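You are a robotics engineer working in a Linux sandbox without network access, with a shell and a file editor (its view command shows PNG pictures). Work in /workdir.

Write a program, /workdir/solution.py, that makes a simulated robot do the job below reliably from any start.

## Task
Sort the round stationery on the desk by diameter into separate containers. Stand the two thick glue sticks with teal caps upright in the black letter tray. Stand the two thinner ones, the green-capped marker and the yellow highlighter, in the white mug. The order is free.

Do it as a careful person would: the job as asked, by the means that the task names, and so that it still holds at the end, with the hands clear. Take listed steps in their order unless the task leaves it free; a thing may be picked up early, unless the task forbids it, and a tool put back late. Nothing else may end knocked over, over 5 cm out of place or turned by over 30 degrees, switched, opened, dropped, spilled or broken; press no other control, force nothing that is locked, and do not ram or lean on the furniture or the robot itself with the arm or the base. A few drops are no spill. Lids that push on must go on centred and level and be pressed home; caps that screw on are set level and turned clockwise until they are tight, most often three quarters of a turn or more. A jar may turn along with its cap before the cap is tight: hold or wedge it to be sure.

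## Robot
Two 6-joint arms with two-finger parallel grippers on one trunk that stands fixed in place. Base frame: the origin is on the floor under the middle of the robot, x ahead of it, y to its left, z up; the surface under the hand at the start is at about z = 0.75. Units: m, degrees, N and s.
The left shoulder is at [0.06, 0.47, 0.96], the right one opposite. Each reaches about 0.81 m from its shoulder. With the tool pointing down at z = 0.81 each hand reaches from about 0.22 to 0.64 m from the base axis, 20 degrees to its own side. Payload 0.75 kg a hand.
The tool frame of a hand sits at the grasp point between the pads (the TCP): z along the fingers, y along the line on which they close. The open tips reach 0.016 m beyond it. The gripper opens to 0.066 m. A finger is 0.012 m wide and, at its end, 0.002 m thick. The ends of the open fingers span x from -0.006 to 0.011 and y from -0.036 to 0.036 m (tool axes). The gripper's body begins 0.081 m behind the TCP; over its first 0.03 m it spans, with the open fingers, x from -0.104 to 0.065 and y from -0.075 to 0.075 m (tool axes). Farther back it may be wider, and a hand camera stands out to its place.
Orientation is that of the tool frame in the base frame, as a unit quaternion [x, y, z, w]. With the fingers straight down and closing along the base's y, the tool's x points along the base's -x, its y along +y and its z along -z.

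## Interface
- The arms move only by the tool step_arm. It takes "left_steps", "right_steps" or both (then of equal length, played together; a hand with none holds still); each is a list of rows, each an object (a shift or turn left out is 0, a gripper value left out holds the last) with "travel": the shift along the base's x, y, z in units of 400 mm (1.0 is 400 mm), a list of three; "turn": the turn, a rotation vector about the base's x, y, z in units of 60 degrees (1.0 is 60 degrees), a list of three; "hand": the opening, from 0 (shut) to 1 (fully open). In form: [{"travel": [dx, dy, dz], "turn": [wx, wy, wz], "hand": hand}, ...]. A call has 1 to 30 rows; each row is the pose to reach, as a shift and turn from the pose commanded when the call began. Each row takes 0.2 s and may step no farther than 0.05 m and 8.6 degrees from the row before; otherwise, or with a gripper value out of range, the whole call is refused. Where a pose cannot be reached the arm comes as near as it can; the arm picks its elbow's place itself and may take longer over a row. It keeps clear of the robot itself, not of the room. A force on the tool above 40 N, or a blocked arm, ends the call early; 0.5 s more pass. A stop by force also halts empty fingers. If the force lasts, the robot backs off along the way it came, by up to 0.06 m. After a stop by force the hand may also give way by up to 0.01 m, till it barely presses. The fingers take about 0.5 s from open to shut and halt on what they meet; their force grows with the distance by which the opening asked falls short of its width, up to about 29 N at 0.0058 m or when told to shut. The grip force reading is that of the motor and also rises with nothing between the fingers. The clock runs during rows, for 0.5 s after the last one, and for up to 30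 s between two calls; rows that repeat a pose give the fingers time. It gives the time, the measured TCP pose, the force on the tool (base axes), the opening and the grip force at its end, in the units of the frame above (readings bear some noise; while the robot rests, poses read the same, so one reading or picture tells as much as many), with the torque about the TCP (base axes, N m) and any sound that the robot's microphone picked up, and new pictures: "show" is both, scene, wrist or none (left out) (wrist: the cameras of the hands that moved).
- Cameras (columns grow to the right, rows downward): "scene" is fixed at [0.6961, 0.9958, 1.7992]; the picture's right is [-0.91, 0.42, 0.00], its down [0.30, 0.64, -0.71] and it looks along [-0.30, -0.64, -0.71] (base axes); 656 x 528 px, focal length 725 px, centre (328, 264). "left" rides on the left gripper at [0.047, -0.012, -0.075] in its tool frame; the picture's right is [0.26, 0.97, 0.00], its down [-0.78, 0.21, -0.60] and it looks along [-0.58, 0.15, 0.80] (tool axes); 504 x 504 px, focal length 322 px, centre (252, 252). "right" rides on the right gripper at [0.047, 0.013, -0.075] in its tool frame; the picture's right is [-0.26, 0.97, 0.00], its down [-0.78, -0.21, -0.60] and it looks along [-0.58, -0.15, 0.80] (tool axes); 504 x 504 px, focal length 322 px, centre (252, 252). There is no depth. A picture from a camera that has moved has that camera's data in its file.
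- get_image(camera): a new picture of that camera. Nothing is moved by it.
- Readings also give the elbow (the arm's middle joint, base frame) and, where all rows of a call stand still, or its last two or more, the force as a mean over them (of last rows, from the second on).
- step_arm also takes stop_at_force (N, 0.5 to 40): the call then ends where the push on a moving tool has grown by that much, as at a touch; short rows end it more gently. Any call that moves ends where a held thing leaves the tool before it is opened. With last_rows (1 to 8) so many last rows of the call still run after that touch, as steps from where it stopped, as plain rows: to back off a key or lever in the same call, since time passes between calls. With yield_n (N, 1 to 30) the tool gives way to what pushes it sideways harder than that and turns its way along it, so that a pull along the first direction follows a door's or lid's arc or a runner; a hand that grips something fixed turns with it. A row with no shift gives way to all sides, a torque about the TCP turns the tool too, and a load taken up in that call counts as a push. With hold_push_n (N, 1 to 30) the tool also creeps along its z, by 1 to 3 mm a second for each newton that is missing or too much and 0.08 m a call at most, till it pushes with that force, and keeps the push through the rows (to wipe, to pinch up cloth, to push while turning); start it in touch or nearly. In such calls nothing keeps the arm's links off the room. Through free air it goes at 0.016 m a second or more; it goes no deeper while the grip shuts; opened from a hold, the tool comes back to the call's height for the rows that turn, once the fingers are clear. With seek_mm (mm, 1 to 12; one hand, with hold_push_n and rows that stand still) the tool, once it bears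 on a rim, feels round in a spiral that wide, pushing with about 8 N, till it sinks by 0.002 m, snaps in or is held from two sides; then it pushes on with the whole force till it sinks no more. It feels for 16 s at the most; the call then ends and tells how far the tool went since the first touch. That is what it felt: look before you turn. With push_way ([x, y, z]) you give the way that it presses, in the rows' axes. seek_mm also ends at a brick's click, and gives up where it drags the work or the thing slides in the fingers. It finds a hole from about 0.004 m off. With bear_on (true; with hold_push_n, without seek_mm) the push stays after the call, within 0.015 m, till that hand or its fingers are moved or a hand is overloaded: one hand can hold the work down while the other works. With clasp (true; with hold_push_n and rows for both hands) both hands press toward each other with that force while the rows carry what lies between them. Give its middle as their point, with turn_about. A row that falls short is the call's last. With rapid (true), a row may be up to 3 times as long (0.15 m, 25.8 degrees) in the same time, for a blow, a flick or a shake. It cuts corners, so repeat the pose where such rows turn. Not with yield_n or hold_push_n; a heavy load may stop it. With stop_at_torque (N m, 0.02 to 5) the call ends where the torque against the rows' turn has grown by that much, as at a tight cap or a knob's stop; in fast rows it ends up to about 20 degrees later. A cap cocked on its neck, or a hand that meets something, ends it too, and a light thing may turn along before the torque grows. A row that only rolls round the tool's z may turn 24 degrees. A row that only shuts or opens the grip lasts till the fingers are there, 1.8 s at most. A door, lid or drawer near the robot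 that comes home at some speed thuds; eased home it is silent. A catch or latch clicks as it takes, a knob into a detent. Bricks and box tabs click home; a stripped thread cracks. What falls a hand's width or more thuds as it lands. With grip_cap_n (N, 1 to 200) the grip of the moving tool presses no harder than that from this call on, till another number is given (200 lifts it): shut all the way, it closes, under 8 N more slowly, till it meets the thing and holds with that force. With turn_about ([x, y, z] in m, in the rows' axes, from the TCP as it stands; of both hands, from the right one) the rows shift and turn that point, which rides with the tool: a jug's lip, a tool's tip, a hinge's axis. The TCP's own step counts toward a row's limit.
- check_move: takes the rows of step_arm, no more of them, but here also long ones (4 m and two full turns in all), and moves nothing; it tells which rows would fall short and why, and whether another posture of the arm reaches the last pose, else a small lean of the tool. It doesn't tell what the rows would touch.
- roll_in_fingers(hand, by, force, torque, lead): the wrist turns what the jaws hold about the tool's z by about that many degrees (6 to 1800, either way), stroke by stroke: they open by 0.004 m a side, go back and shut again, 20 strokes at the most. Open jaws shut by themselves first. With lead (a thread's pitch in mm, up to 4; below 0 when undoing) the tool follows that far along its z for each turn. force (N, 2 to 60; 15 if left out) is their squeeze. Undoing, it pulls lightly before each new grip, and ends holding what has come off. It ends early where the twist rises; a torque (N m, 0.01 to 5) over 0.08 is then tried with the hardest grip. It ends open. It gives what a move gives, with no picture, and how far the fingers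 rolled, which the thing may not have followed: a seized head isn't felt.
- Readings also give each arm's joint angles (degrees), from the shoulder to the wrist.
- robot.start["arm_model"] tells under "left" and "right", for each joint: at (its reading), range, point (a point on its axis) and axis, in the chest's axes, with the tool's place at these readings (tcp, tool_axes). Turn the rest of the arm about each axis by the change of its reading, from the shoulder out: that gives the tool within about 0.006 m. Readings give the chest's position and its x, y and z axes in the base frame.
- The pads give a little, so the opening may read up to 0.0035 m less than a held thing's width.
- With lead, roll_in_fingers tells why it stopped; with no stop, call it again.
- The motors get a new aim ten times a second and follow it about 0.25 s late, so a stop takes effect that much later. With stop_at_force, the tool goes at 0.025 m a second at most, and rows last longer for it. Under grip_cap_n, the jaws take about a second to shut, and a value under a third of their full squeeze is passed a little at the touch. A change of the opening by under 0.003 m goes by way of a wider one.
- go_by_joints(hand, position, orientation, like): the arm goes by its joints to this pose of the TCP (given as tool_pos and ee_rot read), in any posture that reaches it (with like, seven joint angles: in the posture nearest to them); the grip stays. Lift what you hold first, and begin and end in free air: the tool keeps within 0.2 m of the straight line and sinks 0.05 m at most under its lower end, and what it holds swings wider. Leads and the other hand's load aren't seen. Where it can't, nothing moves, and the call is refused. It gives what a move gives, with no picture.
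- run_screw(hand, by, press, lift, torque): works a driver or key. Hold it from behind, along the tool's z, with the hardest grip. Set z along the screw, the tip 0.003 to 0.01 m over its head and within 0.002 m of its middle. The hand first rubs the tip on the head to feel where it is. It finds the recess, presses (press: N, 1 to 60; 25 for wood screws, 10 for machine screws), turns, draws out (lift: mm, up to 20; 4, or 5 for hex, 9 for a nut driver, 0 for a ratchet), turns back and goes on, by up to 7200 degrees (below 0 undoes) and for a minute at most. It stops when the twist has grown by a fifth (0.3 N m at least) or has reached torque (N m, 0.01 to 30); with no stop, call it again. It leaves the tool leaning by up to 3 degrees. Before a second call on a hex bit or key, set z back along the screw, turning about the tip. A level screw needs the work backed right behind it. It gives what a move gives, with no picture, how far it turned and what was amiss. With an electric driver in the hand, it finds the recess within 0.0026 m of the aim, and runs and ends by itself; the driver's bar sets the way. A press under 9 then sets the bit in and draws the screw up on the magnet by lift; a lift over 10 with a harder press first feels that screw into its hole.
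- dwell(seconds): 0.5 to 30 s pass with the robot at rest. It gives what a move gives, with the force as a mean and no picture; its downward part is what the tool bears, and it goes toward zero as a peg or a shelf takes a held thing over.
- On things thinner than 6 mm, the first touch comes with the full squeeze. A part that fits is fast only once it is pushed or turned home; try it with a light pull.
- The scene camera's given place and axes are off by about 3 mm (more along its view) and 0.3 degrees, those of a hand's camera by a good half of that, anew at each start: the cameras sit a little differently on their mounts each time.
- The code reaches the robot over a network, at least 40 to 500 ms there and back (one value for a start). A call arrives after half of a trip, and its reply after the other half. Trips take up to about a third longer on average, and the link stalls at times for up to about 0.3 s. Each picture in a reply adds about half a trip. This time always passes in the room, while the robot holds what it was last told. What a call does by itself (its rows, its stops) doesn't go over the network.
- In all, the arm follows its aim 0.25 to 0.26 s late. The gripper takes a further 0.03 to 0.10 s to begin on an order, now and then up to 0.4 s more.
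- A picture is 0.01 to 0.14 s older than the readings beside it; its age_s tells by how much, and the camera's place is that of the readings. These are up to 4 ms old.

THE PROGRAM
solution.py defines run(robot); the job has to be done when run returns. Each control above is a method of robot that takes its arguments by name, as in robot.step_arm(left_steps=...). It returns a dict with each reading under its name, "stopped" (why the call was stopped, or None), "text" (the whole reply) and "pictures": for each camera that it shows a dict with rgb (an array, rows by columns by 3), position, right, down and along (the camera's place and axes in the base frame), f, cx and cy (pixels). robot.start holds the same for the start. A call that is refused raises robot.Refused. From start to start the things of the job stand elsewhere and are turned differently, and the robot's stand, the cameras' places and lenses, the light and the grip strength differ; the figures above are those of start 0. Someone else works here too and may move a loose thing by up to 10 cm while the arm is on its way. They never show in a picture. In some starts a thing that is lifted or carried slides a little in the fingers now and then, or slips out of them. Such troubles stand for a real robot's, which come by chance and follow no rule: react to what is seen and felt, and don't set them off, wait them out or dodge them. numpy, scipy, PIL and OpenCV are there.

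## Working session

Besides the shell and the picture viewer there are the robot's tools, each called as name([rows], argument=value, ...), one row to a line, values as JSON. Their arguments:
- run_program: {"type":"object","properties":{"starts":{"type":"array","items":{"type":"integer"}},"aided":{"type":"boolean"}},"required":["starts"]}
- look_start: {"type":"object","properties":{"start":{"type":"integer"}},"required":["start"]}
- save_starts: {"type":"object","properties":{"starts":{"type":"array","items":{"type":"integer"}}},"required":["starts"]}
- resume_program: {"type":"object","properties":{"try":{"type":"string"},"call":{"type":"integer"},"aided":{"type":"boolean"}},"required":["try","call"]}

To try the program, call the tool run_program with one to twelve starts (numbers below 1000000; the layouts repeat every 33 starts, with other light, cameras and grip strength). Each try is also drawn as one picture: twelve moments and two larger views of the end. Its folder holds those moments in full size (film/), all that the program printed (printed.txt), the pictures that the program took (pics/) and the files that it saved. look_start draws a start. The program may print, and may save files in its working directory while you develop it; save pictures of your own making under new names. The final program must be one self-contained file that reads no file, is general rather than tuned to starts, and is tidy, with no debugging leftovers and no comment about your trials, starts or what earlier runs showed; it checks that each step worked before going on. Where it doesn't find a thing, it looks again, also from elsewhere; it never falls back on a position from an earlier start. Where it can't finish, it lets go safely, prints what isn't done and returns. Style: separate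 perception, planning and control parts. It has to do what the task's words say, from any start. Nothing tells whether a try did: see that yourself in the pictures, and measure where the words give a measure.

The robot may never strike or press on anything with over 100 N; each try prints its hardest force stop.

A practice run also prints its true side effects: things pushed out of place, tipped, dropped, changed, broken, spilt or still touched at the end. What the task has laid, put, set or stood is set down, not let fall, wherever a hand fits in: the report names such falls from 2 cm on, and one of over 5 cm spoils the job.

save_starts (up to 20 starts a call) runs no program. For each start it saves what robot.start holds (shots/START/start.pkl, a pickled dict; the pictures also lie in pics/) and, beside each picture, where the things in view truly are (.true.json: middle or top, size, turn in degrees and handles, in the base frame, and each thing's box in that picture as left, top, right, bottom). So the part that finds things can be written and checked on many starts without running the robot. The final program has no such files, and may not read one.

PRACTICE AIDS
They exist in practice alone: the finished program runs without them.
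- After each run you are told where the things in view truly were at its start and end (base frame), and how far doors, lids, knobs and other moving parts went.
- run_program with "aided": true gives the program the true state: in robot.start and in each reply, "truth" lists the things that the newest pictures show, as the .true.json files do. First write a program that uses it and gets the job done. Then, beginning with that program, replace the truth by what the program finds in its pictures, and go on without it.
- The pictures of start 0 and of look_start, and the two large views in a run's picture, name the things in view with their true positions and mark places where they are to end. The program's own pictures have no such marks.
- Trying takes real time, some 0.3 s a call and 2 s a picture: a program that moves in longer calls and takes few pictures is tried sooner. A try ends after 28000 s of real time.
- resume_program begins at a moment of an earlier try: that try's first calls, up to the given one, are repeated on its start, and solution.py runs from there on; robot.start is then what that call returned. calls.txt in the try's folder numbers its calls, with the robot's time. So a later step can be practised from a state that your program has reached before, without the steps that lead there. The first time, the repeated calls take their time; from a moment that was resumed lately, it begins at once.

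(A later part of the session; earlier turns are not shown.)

```bash
cd /workdir; cat src/7_job.py src/6_control.py
```

```text
# ---------------------------------------------------------------- the job

class Job:
    ROUNDS = 22
    LEEWAY = 4 * MM
    SEARCH_POINTS = [(0.42, -0.05), (0.40, -0.35), (0.42, 0.30), (0.60, 0.05), (0.30, 0.10), (0.55, -0.30)]

    def __init__(self, robot):
        self.robot, self.world = robot, World(robot.start)
        self.planner = Planner(self.world)
        self.arms = {side: Arm(robot, self.world, side) for side in SIDES}
        self.rods = [*self.world.sticks, self.world.highlighter, self.world.marker]
        self.attempts = {rod: 0 for rod in self.rods}

    # Looking

    def look(self):
        self.world.observe(self.robot.step_arm(left_steps=[{}], right_steps=[{}], show="both"))

    def look_from_elsewhere(self, thing, hands, is_enough, views=3):
        """Takes a free hand's camera to other views of a thing, or over the desk, till is_enough() holds."""
        tried, points = [], [np.array([x, y, DESK + 0.04]) for x, y in self.SEARCH_POINTS]
        while not is_enough() and (points if thing.T is None else views):
            if thing.T is None:
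                point = points.pop(0)
            else:
                point, views = self.world.where(thing)[:3, 3] + thing.shape.focus * UP, views - 1
            for side in sorted(hands, key=lambda side: norm(self.world.chains[side].shoulder - point)):
                route, eye = self.planner.plan_view(side, point, tried)
                if route:
                    tried.append(eye)
                    self.arms[side].set_opening(FULL_OPENING)
                    self.arms[side].travel(route)
                    self.look()
                    break

    def make_sure_of(self, thing):
        """Sees to it that two cameras have placed the thing and, if it is loose, that it is in sight now."""
        self.look_from_elsewhere(thing, SIDES, lambda: thing.is_settled and (
            thing.witnesses or thing is self.world.monitor))
        if thing.T is None:
            raise Setback(f"the {thing.name} is not to be seen")

    # Moving

    def check_load(self, side):
        rod = self.world.held(side)
        if rod and self.world.openings[side] < rod.shape.radius:
            self.world.lose(rod)
            raise Setback(f"the {rod.name} slipped out of the hand")

    def withdraw(self, side, without=None):
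        """Brings a hand, and what it holds, straight up above all loose things."""
        space, posture, opening = Space(self.world, side), self.world.posture(side), self.world.openings[side]
        tool = space.tool(posture)
        ways = space.ways_out(tool, opening, space.load(), True)
        rod = self.world.held(side)
        if rod and self.world.mug.T is not None and norm((self.world.where(rod) - self.world.mug.T)[:2, 3]) < 0.035:
            axis = self.world.where(rod)[:3, 2]
            ways = [axis * ways[0][2] / axis[2]] * int(abs(axis[2]) > 0.8) + ways
        if ways[0][2] > 0.008:
            way = space.way_out(posture, tool, ways, opening, space.load(), without)[0]
            if way is None:
                raise Setback(f"the {side} hand has no way up")
            self.arms[side].glide(shifted(tool, way), 0.01, 1)

    def park(self, side):
        """Takes an empty hand to its lookout. Returns whether it had to move."""
        world = self.world
        if world.held(side) or abs(world.posture(side) - Planner.LOOKOUT).max() < 6 * DEG:
            return False
        route = Space(world, side).route(world.posture(side), Planner.LOOKOUT, FULL_OPENING, None, self.planner.rng)
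        if not route:
            raise Setback(f"the {side} arm has no way back")
        self.arms[side].travel(route)
        self.arms[side].set_opening(FULL_OPENING)
        return True

    def approach(self, move):
        """Takes the hand in to the goal in stages, and checks before each that all is still as planned."""
        world, arm, rod, anchor = self.world, self.arms[move.side], move.rod, move.anchor
        planned, is_setting = anchor.T, bool(rod.hand)

        def has_moved():
            if anchor.T is None:
                return True
            change = twist_between(planned, anchor.T)
            return norm(change[3:]) > 0.012 + 5 * anchor.shape.slack or norm(change[:3]) > 12 * DEG

        self.planner.shunned.append(move)
        arm.travel(move.route)
        near = unit(move.way_out) * min(0.025 if is_setting else 0.045, norm(move.way_out))
        for stage, short in enumerate((near, 0 * near, 0 * near)):
            self.look()
            self.check_load(move.side)
            if stage == 0 and anchor is not world.monitor:
                self.look_from_elsewhere(anchor, [other(move.side)], lambda: anchor.witnesses or has_moved(), 2)
            if has_moved():
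                self.planner.shunned.pop()
                raise Setback(f"the {anchor.name} is not where it was")
            goal = anchor.T @ move.goal @ (inv(rod.T) if is_setting else np.eye(4))
            if stage == 2 and arm.is_at(goal, 0.003):
                break
            space, posture = Space(world, move.side, move.leeway), world.posture(move.side)
            for start, end in ((shifted(goal, short), goal), (space.tool(posture), shifted(goal, short))):
                line = space.line(posture, start, end)
                if line is None or space.gap(line[1:], world.openings[move.side], space.load(), rod).min() < -0.003:
                    raise Setback(f"the way in with the {rod.name} is not free")
            if stage == 0:
                arm.glide(shifted(goal, short), 0.012, 3)
            else:
                arm.glide(goal, 0.005, 3 - stage, may_touch=True)

    def pick_up(self, move):
        world, arm, rod = self.world, self.arms[move.side], move.rod
        self.park(other(move.side))
        arm.set_opening(move.opening)
        self.approach(move)
        width = 2 * rod.shape.radius
        arm.set_opening(width + 0.006, width, 0, 0)
        if abs(world.openings[move.side] - width + 0.002) > 0.004:
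            arm.set_opening(move.opening)
            raise Setback(f"the fingers did not close on the {rod.name}")
        self.planner.shunned.clear()
        world.grasp(rod, move.side)
        self.look()
        self.withdraw(move.side)
        self.look()
        self.check_load(move.side)

    def set_down(self, side):
        """Sets what a hand holds into its container or, where that cannot be reached, on the desk."""
        world, rod = self.world, self.world.held(side)
        home = world.home(rod)
        self.look_from_elsewhere(home, [other(side)], lambda: home.is_settled, 2)
        self.park(other(side))
        plans = (self.planner.plan_setting(side, into, leeway)
                 for into in [home] * (home.T is not None) + [None] for leeway in (0, self.LEEWAY))
        move = next(filter(None, plans), None)
        if not move:
            raise Setback(f"there is no way to set the {rod.name} down")
        self.approach(move)
        self.planner.shunned.clear()
        self.let_go(side, move.opening)
        self.look()

    def let_go(self, side, opening):
        rod = self.world.held(side)
        self.world.release(rod)
        self.arms[side].set_opening(2 * rod.shape.radius, rod.shape.radius + opening / 2, opening)
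        self.withdraw(side, rod)

    def recover(self):
        """After a setback: brings the hands clear and looks afresh."""
        for step in (self.check_load, self.withdraw):
            for side in SIDES:
                try:
                    step(side)
                except Setback as setback:
                    print(setback)
        self.look()

    def give_up(self):
        """Lowers whatever is still held onto what lies under it, lets go and takes the hands away."""
        for side in SIDES:
            try:
                if self.world.held(side):
                    space = Space(self.world, side)
                    self.arms[side].glide(space.lowered(self.world.posture(side)), 0.008, 1, may_touch=True)
                    self.let_go(side, self.world.openings[side] + 0.015)
                self.park(side)
            except Setback as setback:
                print(setback)

    def next_step(self):
        """Does the next thing that needs doing. Returns whether all is done."""
        world = self.world
        for side in SIDES:
            if world.held(side):
                self.set_down(side)
                return False
        waiting = [rod for rod in self.rods if not world.is_home(rod)]
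        if not waiting or any(thing.T is None for thing in world.things):
            if sum(self.park(side) for side in SIDES):
                self.look()
                waiting = [rod for rod in self.rods if not world.is_home(rod)]
        if not waiting:
            for rod in self.rods:
                self.make_sure_of(rod)
            for side in SIDES:
                self.park(side)
            return all(world.is_home(rod) for rod in self.rods)
        rod = min(waiting, key=lambda rod: self.attempts[rod] // 3)
        self.attempts[rod] += 1
        for thing in (world.monitor, world.home(rod), rod):
            self.make_sure_of(thing)
        if not world.is_home(rod) and world.home(rod).T is not None:
            choices = [(into, leeway) for leeway in (0, self.LEEWAY) for into in (world.home(rod), None)]
            if self.attempts[rod] > 2:
                choices.sort(key=lambda choice: choice[0] is None)
            move = next(filter(None, (self.planner.plan_grasp(rod, *choice) for choice in choices)), None)
            if not move:
                raise Setback(f"there is no way to grasp the {rod.name}")
            self.pick_up(move)
        return False

    def sort(self):
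        self.world.observe({**self.robot.start, "pictures": {"scene": self.robot.start["pictures"]["scene"]}})
        self.world.lose(self.world.tray)
        troubled = False
        for _ in range(self.ROUNDS):
            try:
                if troubled:
                    self.recover()
                troubled = False
                if self.next_step():
                    print("Done: the glue sticks stand in the letter tray and the pens in the mug.")
                    return
            except Setback as setback:
                print(setback)
                troubled = True
        self.give_up()
        print("Not done:", ", ".join(rod.name for rod in self.rods if not self.world.is_home(rod)))


def run(robot):
    Job(robot).sort()


# ---------------------------------------------------------------- control

class Arm:
    """Moves one arm to true poses, making up for its joints' offsets, sag and friction."""

    FRICTION = np.radians([0.2, 1.05, 0.48, 0.22, 0.28, 0.25])
    SAG = np.radians([0, 0.2, 0.11, 0.7, 0.47, 0])

    def __init__(self, robot, world, side):
        self.robot, self.world, self.side, self.chain = robot, world, side, world.chains[side]
        self.resume(world.joints[side] + self.sag(world.joints[side]))

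    def sag(self, joints):
        return self.SAG * self.chain.gravity(joints)

    def resume(self, aim):
        """Starts from this aim, and forgets how far the joints trail it."""
        self.aim, self.ways = aim, np.zeros(6)
        self.middle = self.middle_in_air = np.zeros(6)

    def aims(self, postures):
        """The joint aims that take the arm through these true postures."""
        at, aims = self.world.joints[self.side], []
        for joints in np.asarray(postures) - self.world.offsets(self.side):
            moves = abs(joints - at) > 0.08 * DEG
            self.ways, at = np.where(moves, np.sign(joints - at), self.ways), np.where(moves, joints, at)
            aims.append(at + self.sag(at) + self.middle + self.ways * self.FRICTION)
        return aims

    def call(self, control, **arguments):
        try:
            reply = control(**arguments)
        except self.robot.Refused as refusal:
            raise Setback(f"a move was refused: {refusal}") from None
        self.world.read(reply)
        return reply

    def arrive(self, reply, aim):
        """Learns from where the joints came to rest."""
        joints = self.world.joints[self.side]
        if reply["stopped"]:
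            self.resume(joints)
            raise Setback(f"the {self.side} arm was {reply['stopped']}")
        self.aim, self.middle = aim, aim - joints - self.sag(joints) - self.ways * self.FRICTION

    def travel(self, route):
        """Goes through the postures of a route: in short rows with a load, else by the joints."""
        for goal in route:
            start = self.world.posture(self.side)
            if self.world.held(self.side):
                self.follow(np.linspace(start, goal, self.rows(start, goal) + 1)[1:])
            else:
                for posture in np.linspace(start, goal, self.legs(start, goal) + 1)[1:]:
                    self.swing(posture)
        self.middle_in_air = self.middle

    def swing(self, posture):
        self.middle = np.zeros(6)
        aim = self.aims([posture])[0]
        T = self.chain.tool(aim)
        self.arrive(self.call(
            self.robot.go_by_joints, hand=self.side, position=T[:3, 3].tolist(),
            orientation=Rotation.from_matrix(T[:3, :3]).as_quat().tolist(),
            like=np.insert(np.degrees(aim), 2, 0).tolist()), aim)

    def rows(self, start, goal):
        """How many rows a gentle swing takes."""
        tools = self.chain.tool(np.linspace(start, goal, 11))
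        twists = np.array([twist_between(A, B) for A, B in zip(tools, tools[1:])])
        return 1 + int(max(10 * norm(twists[:, 3:], axis=1).max() / 0.02,
                           10 * norm(twists[:, :3], axis=1).max() / (4 * DEG), abs(goal - start).max() / (5 * DEG)))

    def legs(self, start, goal):
        """Into how many legs a swing has to be cut so that none strays far from a straight line."""
        for count in range(1, 6):
            tips = self.chain.tool(np.linspace(start, goal, 8 * count + 1))[:, :3, 3]
            legs = [tips[8 * k:8 * k + 9] for k in range(count)]
            if all(leg[:, 2].min() > min(leg[0, 2], leg[-1, 2]) - 0.03
                   and norm(leg - np.linspace(leg[0], leg[-1], 9), axis=1).max() < 0.14 for leg in legs):
                break
        return count

    def follow(self, postures):
        for first in range(0, len(postures), 30):
            aims, rows = self.aims(postures[first:first + 30]), []
            for aim in aims:
                twist = twist_between(self.chain.tool(self.aim), self.chain.tool(aim))
                rows.append({"travel": (twist[3:] / 0.4).tolist(), "turn": (twist[:3] / (60 * DEG)).tolist()})
            self.arrive(self.call(self.robot.step_arm, **{self.side + "_steps": rows}), aims[-1])

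    def glide(self, goal, pace, passes, may_touch=False):
        """Takes the tool straight to goal, by pace in each row; further passes correct what it misses by."""
        space = Space(self.world, self.side)
        if not may_touch:
            self.middle = self.middle_in_air
        for _ in range(passes):
            posture = self.world.posture(self.side)
            twist = twist_between(space.tool(posture), goal)
            count = int(max(norm(twist[3:]) / pace, norm(twist[:3]) / (3 * DEG))) + 1
            line = space.line(posture, space.tool(posture), goal, count)
            if line is None:
                raise Setback(f"the {self.side} arm cannot go straight there")
            self.follow(line[1:])
            if not may_touch:
                self.middle_in_air = self.middle
            if self.is_at(goal):
                return

    def is_at(self, goal, tolerance=0.002):
        miss = twist_between(self.world.tool(self.side), goal)
        return max(norm(miss[3:]), 0.08 * norm(miss[:3])) < tolerance

    def set_opening(self, *openings):
        rows = [{"hand": float(np.clip(opening / FULL_OPENING, 0, 1))} for opening in openings + openings[-1:]]
        self.call(self.robot.step_arm, **{self.side + "_steps": rows})
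```

```bash
cd /workdir; cat src/3_pictures.py
```

```text
# ---------------------------------------------------------------- perception: pictures

def told_pose(data):
    axes = np.array([data["right"], data["down"], data["along"]]).T
    return pose(Rotation.from_matrix(axes).as_matrix(), data["position"])


class Picture:
    """One picture, split into the colour channels in which the things stand out."""

    FINGER = np.array([(x, y, z) for xs, ys, z in [((-4, 9), (-2, 4), 18), ((-26, 24), (1, 25), -32),
                                                   ((-33, 34), (1, 28), -50), ((-25, 25), (1, 28), -70)]
                       for x in xs for y in ys]) * MM

    def __init__(self, camera, data):
        self.camera = camera
        self.T = self.told = told_pose(data)
        self.f, self.centre = data["f"], np.array([data["cx"], data["cy"]]) - 0.5
        rgb = cv2.GaussianBlur(np.asarray(data["rgb"], np.float32), (0, 0), 0.7)
        self.size = np.array(rgb.shape[1::-1])
        r, g, b = np.moveaxis(rgb / self.white(rgb), -1, 0)
        light = (r + g + b) / 3
        self.channels = {
            "light": np.minimum(np.minimum(r, g), b),
            "dark": -np.log(light + 0.2),
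            "teal": np.maximum(np.minimum(g, b) - r - 0.6 * abs(g - b), 0),
            "green": np.maximum(g - np.maximum(r, b) - 0.6 * abs(r - b), 0),
            "yellow": np.maximum(np.minimum(r, g) - b - abs(r - 1.1 * g), 0)}
        self.bright = np.maximum(np.maximum(r, g), b)
        self.usable = np.ones(light.shape, np.float32)
        self.arm_depth = np.full(light.shape, 9, np.float32)
        self.blurred = {}

    @staticmethod
    def white(rgb):
        """The desk's colour: the median of the bright pixels that have little colour."""
        pixels = rgb[::4, ::4].reshape(-1, 3)
        plain = pixels[pixels.min(1) >= 0.6 * pixels.max(1)]
        level = plain.sum(1)
        return np.maximum(np.median(plain[level >= 0.65 * np.percentile(level, 97)], 0), 1).astype(np.float32)

    def project(self, points):
        """Pixels and depths of points in the base frame."""
        local = (points - self.T[:3, 3]) @ self.T[:3, :3]
        return self.f * local[..., :2] / np.maximum(local[..., 2:], 5 * MM) + self.centre, local[..., 2]

    def rays(self, pixels):
        flat = (np.asarray(pixels, float) - self.centre) / self.f
        return np.concatenate([flat, np.ones_like(flat[..., :1])], -1) @ self.T[:3, :3].T

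    def blank_robot(self, balls, fingers=None):
        """Notes where the arms (balls) and this hand's fingers (tool, opening) are; black pixels there are unusable."""
        mask = np.zeros(self.usable.shape, np.uint8)
        middles, radii = (np.concatenate(parts) for parts in zip(*balls))
        pixels, depths = self.project(middles)
        for k in np.argsort(-depths)[:np.sum(depths > 0.06)]:
            centre, scale = pixels[k].astype(int).tolist(), self.f / depths[k]
            cv2.circle(mask, centre, int(scale * (radii[k] + 0.02)), 1, -1)
            cv2.circle(self.arm_depth, centre, int(scale * (radii[k] + 0.008)), depths[k], -1)
        if fingers is not None:
            tool, opening = fingers
            for way in (1, -1):
                corners = (self.FINGER + (0, opening / 2, 0)) * (1, way, 1)
                local = carry(inv(self.told) @ tool, corners)
                pixels = self.f * local[:, :2] / np.maximum(local[:, 2:], 3 * MM) + self.centre
                cv2.fillConvexPoly(mask, cv2.convexHull(pixels.astype(np.int32)), 1)
            mask = cv2.dilate(mask, np.ones((9, 9), np.uint8))
        self.usable = 1 - cv2.dilate(mask & (self.bright < 0.33), np.ones((5, 5), np.uint8)).astype(np.float32)

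    @staticmethod
    def read(image, pixels, outside=None):
        flat = pixels.reshape(-1, pixels.shape[-2], 2).astype(np.float32)
        border = cv2.BORDER_REPLICATE if outside is None else cv2.BORDER_CONSTANT
        parts = [cv2.remap(image, flat[k:k + 30000], None, cv2.INTER_LINEAR, borderMode=border, borderValue=outside or 0)
                 for k in range(0, len(flat), 30000)]
        return np.concatenate(parts).reshape(pixels.shape[:-1] + image.shape[2:])

    def response(self, shape, pixels, normals, widths, blur=0):
        """How strongly marks show at these pixels (1 is a clear mark), and whether they are in view."""
        if (shape.channel, blur) not in self.blurred:
            plain = self.channels[shape.channel]
            self.blurred[shape.channel, blur] = cv2.GaussianBlur(plain, (0, 0), blur) if blur else plain
        image = self.blurred[shape.channel, blur]
        step = normals * np.hypot(np.maximum(widths, 1.5), 1.5 * blur)[..., None]
        inner, outer = self.read(image, pixels - step), self.read(image, pixels + step)
        strength = np.where(widths < 0, abs(inner - outer), inner - outer)
        if np.any(widths > 0):
            strength = np.where(widths > 0, self.read(image, pixels) - (inner + outer) / 2, strength)
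        return strength / shape.contrast, self.read(self.usable, pixels, outside=0) > 0.99


class Outline:
    """A shape's marks at one pose, as they fall into one picture."""

    def __init__(self, picture, shape, T, hidden=None):
        self.picture, self.shape = picture, shape
        eye = picture.T[:3, 3]
        rows = shape.outline((eye - T[:3, 3]) @ T[:3, :3])
        places = carry(T, rows[:, :3])
        pixels, depths = picture.project(places)
        tangents, outwards = (picture.project(places + 1e-4 * rows[:, k:k + 3] @ T[:3, :3].T)[0] - pixels for k in (3, 6))
        normals = unit(tangents[:, ::-1] * (1, -1))
        normals *= np.where(np.sum(normals * outwards, 1, keepdims=True) < 0, -1, 1)
        self.count = len(rows)
        keep = (depths > 0.03) & np.all(abs(pixels - picture.centre) < 0.5 * picture.size + 80, 1)
        if hidden is not None and keep.any():
            keep[keep] = ~hidden(places[keep], eye)
        self.places, self.normals, self.depths = places[keep], normals[keep], depths[keep]
        self.scale = picture.f / self.depths
        self.bulge = self.normals * (rows[keep, 9] * self.scale)[:, None]
        self.pixels, self.widths = pixels[keep] + self.bulge, rows[keep, 10] * self.scale

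    def motion(self, pivot):
        """The marks' pixel shift for a unit twist of the shape about pivot (marks x 2 x 6)."""
        R, flat = self.picture.T[:3, :3], (self.pixels - self.picture.centre) / self.picture.f
        slope = (R.T[:2] - flat[:, :, None] * R[:, 2]) * self.scale[:, None, None]
        return np.concatenate([np.cross((self.places - pivot)[:, None], slope), slope], -1)

    def score(self, pixels, blur):
        """Summed evidence for each set of mark positions; a mark in view that does not show counts against it."""
        strength, seen = self.picture.response(self.shape, pixels, self.normals, self.widths, blur)
        return np.sum(seen * (np.tanh(strength * (1 + 0.3 * blur)) - 0.15), -1)

    def measure(self, reach):
        """For each mark: the offset along its normal at which it shows best, whether it shows, whether it is in view."""
        if not len(self.pixels):
            return np.zeros(0), np.zeros(0, bool), np.zeros(0, bool)
        offsets = np.arange(-reach - 0.5, reach + 0.75, 0.5)
        strength, seen = self.picture.response(
            self.shape, self.pixels + offsets[:, None, None] * self.normals, self.normals, self.widths)
        before, at, after = strength[:-2], strength[1:-1], strength[2:]
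        peaks = np.where((at >= before) & (at > after) & seen[1:-1], at, 0)
        best = np.argmax(np.minimum(peaks, 2) * (1 - 0.5 * (offsets[1:-1, None] / reach) ** 2), 0), np.arange(len(self.pixels))
        curve = np.minimum(before[best] - 2 * at[best] + after[best], -1e-9)
        fine = np.clip(0.5 * (before[best] - after[best]) / curve, -0.5, 0.5)
        is_clear = self.depths < self.picture.read(self.picture.arm_depth, self.pixels)
        return offsets[1:-1][best[0]] + 0.5 * fine, peaks[best] > 0.35, seen[len(offsets) // 2] & is_clear


def anneal(score, size, spread, rng, finest=1.0):
    """The draw from a standard normal law that scores best; a draw of 1 moves things by spread pixels."""
    draws, width = np.zeros((1, size)), 1.2
    while width * spread > finest:
        count = 1500 if len(draws) == 1 and spread > 8 else 400
        draws = np.vstack([draws, draws[np.arange(count) % len(draws)] + width * rng.normal(size=(count, size))])
        scores = score(draws, int(np.clip(width * spread / 5, 0, 6))) - 0.25 * np.sum(draws ** 2, 1)
        draws, width = draws[np.argsort(-scores)[:16]], 0.45 * width
    return draws[0]


def best_twist(outlines, pivot, covariance, rng):
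    """The common twist about pivot, drawn from covariance, at which the outlines show best."""
    root = np.linalg.cholesky(covariance + 1e-12 * np.eye(6))
    motions = [outline.motion(pivot) @ root for outline in outlines]

    def score(draws, blur):
        return sum(outline.score(outline.pixels + (draws @ motion.reshape(-1, 6).T).reshape(len(draws), -1, 2), blur)
                   for outline, motion in zip(outlines, motions))

    return root @ anneal(score, 6, np.sqrt(np.mean(np.sum(np.concatenate(motions) ** 2, (1, 2)))), rng)


class Match:
    """A shape fitted to a picture, starting from the pose T whose uncertainty is covariance."""

    def __init__(self, picture, shape, T, covariance, hidden, rng):
        self.picture, self.T = picture, T
        self.shown = self.missed = self.share = 0
        outline = Outline(picture, shape, T, hidden)
        if len(outline.pixels) < 8:
            return
        twist = best_twist([outline], T[:3, 3], covariance, rng)
        stiffness = inv(covariance + 1e-12 * np.eye(6))
        for reach in (5, 3, 2):
            self.T = twisted(T, twist)
            outline = Outline(picture, shape, self.T, hidden)
            offsets, found, seen = outline.measure(reach)
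            if found.sum() < 6:
                self.missed = int(seen.sum())
                return
            slopes = np.einsum("ni,nij->nj", outline.normals, outline.motion(self.T[:3, 3]))
            noise, step = np.hypot(0.6, shape.slack * outline.scale), np.zeros(6)
            for limit in (3 * reach, 2 * reach, 4):
                weights = found * np.clip(1 - ((offsets - slopes @ step) / (limit * noise)) ** 2, 0, 1) ** 2 / noise ** 2
                weights *= min(1, 15 / found.sum())
                step = np.linalg.solve(stiffness + slopes.T * weights @ slopes,
                                       slopes.T @ (weights * offsets) - stiffness @ twist)
            twist = twist + step
        good = found & (abs(offsets - slopes @ step) < 2 * noise)
        self.local = carry(inv(self.T), outline.places[good])
        self.normals, self.weights = outline.normals[good], weights[good]
        self.pixels = (outline.pixels - outline.bulge + offsets[:, None] * outline.normals)[good]
        self.T = twisted(T, twist)
        self.shown, self.missed = int(good.sum()), int((seen & ~good).sum())
        self.share = self.shown / outline.count

    @property
    def quality(self):
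        return self.shown / max(self.shown + self.missed, 1)

    def equations(self, T, pivot):
        """Weighted slopes (for a twist about pivot) and misses of the marks, were the shape at T."""
        places, picture = carry(T, self.local), self.picture
        pixels, depths = picture.project(places)
        R, flat = picture.T[:3, :3], (pixels - picture.centre) / picture.f
        slope = (self.normals @ R.T[:2] - np.sum(self.normals * flat, 1)[:, None] * R[:, 2]) * (picture.f / depths)[:, None]
        root = np.sqrt(self.weights)
        return (np.hstack([np.cross(places - pivot, slope), slope]) * root[:, None],
                np.sum(self.normals * (self.pixels - pixels), 1) * root)


class Imprint:
    """The edges of colour and print on a held rod, as its hand sees them. Later pictures tell how it has slid."""

    SLIDE = np.array([9 * DEG, 5 * MM, 5 * MM])     # the usual turn about the tool's y, and shifts along its x and z
    PADS = np.array([0.0025, 0, 0.008])

    def __init__(self, picture, shape, held, mount):
        self.shape, self.mount = shape, mount
        pixels = np.mgrid[0:picture.size[0]:2, 0:picture.size[1]:2].T
        rays = np.dstack([(pixels - picture.centre) / picture.f, np.ones(pixels.shape[:2])]) @ mount[:3, :3].T
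        depths, gaps = np.full(rays.shape[:2], 0.03), np.ones(rays.shape[:2])
        nearest = depths
        for _ in range(50):
            gap = shape.distance(carry(inv(held), mount[:3, 3] + depths[..., None] * rays))
            nearest, gaps = np.where(gap < gaps, depths, nearest), np.minimum(gap, gaps)
            depths = depths + np.where(gap > 0.2 * MM, np.maximum(gap, MM), 0)
        edges = self.edges_in(picture)[::2, ::2]
        keep = (gaps < 2.5 * MM) & (norm(edges, axis=-1) * picture.usable[::2, ::2] > 0.5)
        self.points, self.edges = mount[:3, 3] + nearest[keep, None] * rays[keep], edges[keep]

    def edges_in(self, picture):
        """Steps in the rod's colour, and in brightness either way (at twice their angle), each 1 at most."""
        def steps(image, faint):
            down, right = np.gradient(cv2.GaussianBlur(image, (0, 0), 1))
            return (right + 1j * down) / np.hypot(np.hypot(right, down), faint)

        colour = steps(np.tanh(picture.channels[self.shape.channel] / (picture.bright + 0.15) / self.shape.contrast), 0.15)
        light = steps(np.log(picture.channels["light"] + 0.05), 0.04) ** 2
        return np.dstack([colour.real, colour.imag, light.real, light.imag]).astype(np.float32)

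    def motion(self, slides):
        R = turn(1, slides[..., 0])
        return pose(R, self.PADS - R @ self.PADS + np.insert(slides[..., 1:], 1, 0, -1))

    def slide(self, picture, hidden, rng):
        """The rod's motion in the tool's frame and its covariance (turn, x, z); None if it is not seen to have slid."""
        seen = ~hidden(carry(picture.T @ inv(self.mount), self.points), picture.T[:3, 3])
        if seen.sum() < 40 + 0.6 * len(seen):
            return None
        points, edges, image = self.points[seen], self.edges[seen], self.edges_in(picture)

        def pixels(draws):
            local = carry(inv(self.mount) @ self.motion(draws * self.SLIDE), points)
            return picture.f * local[..., :2] / np.maximum(local[..., 2:], 5 * MM) + picture.centre

        def score(draws, blur):
            found = Picture.read(cv2.GaussianBlur(image, (0, 0), blur + 0.1), pixels(draws), outside=0)
            return 12 * (1 + 0.4 * blur) * np.sum(found * edges, (1, 2)) / np.sum(edges ** 2)

        draw = anneal(score, 3, 30, rng, finest=0.3)
        stayed, slid = score(np.array([np.zeros(3), draw]), 0)
        shifts = (pixels(draw + 0.01 * np.eye(3)) - pixels(draw)) / 0.01
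        across = heading(np.arctan2(edges[:, 3], edges[:, 2]) / 2)[:, :2]
        slopes = np.sum(shifts * across, -1) * norm(edges[:, 2:], axis=1)
        covariance = inv(slopes @ slopes.T * 6 / len(points) + np.eye(3)) * np.outer(self.SLIDE, self.SLIDE)
        return (self.motion(draw * self.SLIDE), covariance) if slid - draw @ draw / 4 > max(stayed + 1.2, 3.5) else None


def occlusion(distance):
    """Turns a distance field into a test of which points it hides from an eye."""
    def hidden(points, eye):
        ways, lengths = unit(eye - points), norm(eye - points, axis=1)
        gone, hit = np.full(len(points), 2 * MM), np.zeros(len(points), bool)
        active = np.arange(len(points))
        for _ in range(30):
            gap = distance(points[active] + gone[active, None] * ways[active])
            hit[active] = gap < 0.7 * MM
            gone[active] += np.maximum(gap, 2 * MM)
            active = active[~hit[active] & (gone[active] < lengths[active])]
            if not len(active):
                break
        return hit
    return hidden


def handle_evidence(picture, mug, T, hidden):
    """For each yaw: how well a handle there fits the picture. Smooth pixels speak against it."""
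    eye, radial = picture.T[:3, 3], heading(mug.YAWS)[:, None]
    places = T[:3, 3] + radial * mug.HANDLE[:, :1] + UP * mug.HANDLE[:, 1:]
    tangents = unit(np.gradient(places, axis=1))
    across, sideways = unit(np.cross(tangents, places - eye)), np.cross(UP, radial)
    half = np.hypot(0.0065 * np.sum(across * sideways, -1), 0.0043 * np.sum(across * np.cross(tangents, sideways), -1))
    pixels, depths = picture.project(places)
    seen = (depths > 0.05) & (picture.read(picture.usable, pixels, outside=0) > 0.99)
    seen[seen] = ~hidden(places[seen], eye)
    edges = []
    for way in (1, -1):
        side = picture.project(places + way * half[..., None] * across)[0]
        normals = unit(side - pixels)
        levels = picture.read(picture.channels["light"], side + np.arange(-2, 3)[:, None, None, None] * normals)
        edges.append(abs(levels[2:] - levels[:-2]).max(0))
    return np.sum(seen * (np.tanh(np.sqrt(edges[0] * edges[1]) / 0.04) - 0.5), 1)


def colour_spots(picture, shape):
    """The middle and the area (pixels) of each patch that has this rod's colour."""
    mask = (picture.channels[shape.channel] > 0.55 * shape.contrast).astype(np.uint8)
    _, _, stats, middles = cv2.connectedComponentsWithStats(mask)
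    return [(middle, area) for middle, area in zip(middles[1:], stats[1:, cv2.CC_STAT_AREA]) if area >= 15]


def sweep(picture, shape, anchors, half, step, count):
    """The few poses that show best when each anchor pose is shifted over a level grid."""
    steps = np.arange(-half, half + step / 2, step)
    shifts = np.stack(np.meshgrid(steps, steps, [0.0]), -1).reshape(-1, 3)
    found = []
    for T in anchors:
        outline = Outline(picture, shape, T)
        if len(outline.pixels) >= 8:
            pixels = picture.project(outline.places + shifts[:, None])[0] + outline.bulge
            scores = outline.score(pixels, int(np.clip(0.35 * step * np.median(outline.scale), 0, 6)))
            found.append((scores.max() / outline.count, shifted(T, shifts[scores.argmax()])))
    best = []
    for score, T in sorted(found, key=lambda entry: -entry[0]):
        if score > 0.05 and len(best) < count and all(
                norm(T[:3, 3] - B[:3, 3]) > 0.01 + 4 * step or np.sum(T[:3, :3] * B[:3, :3]) < 2.8 for B in best):
            best.append(T)
    return best
```

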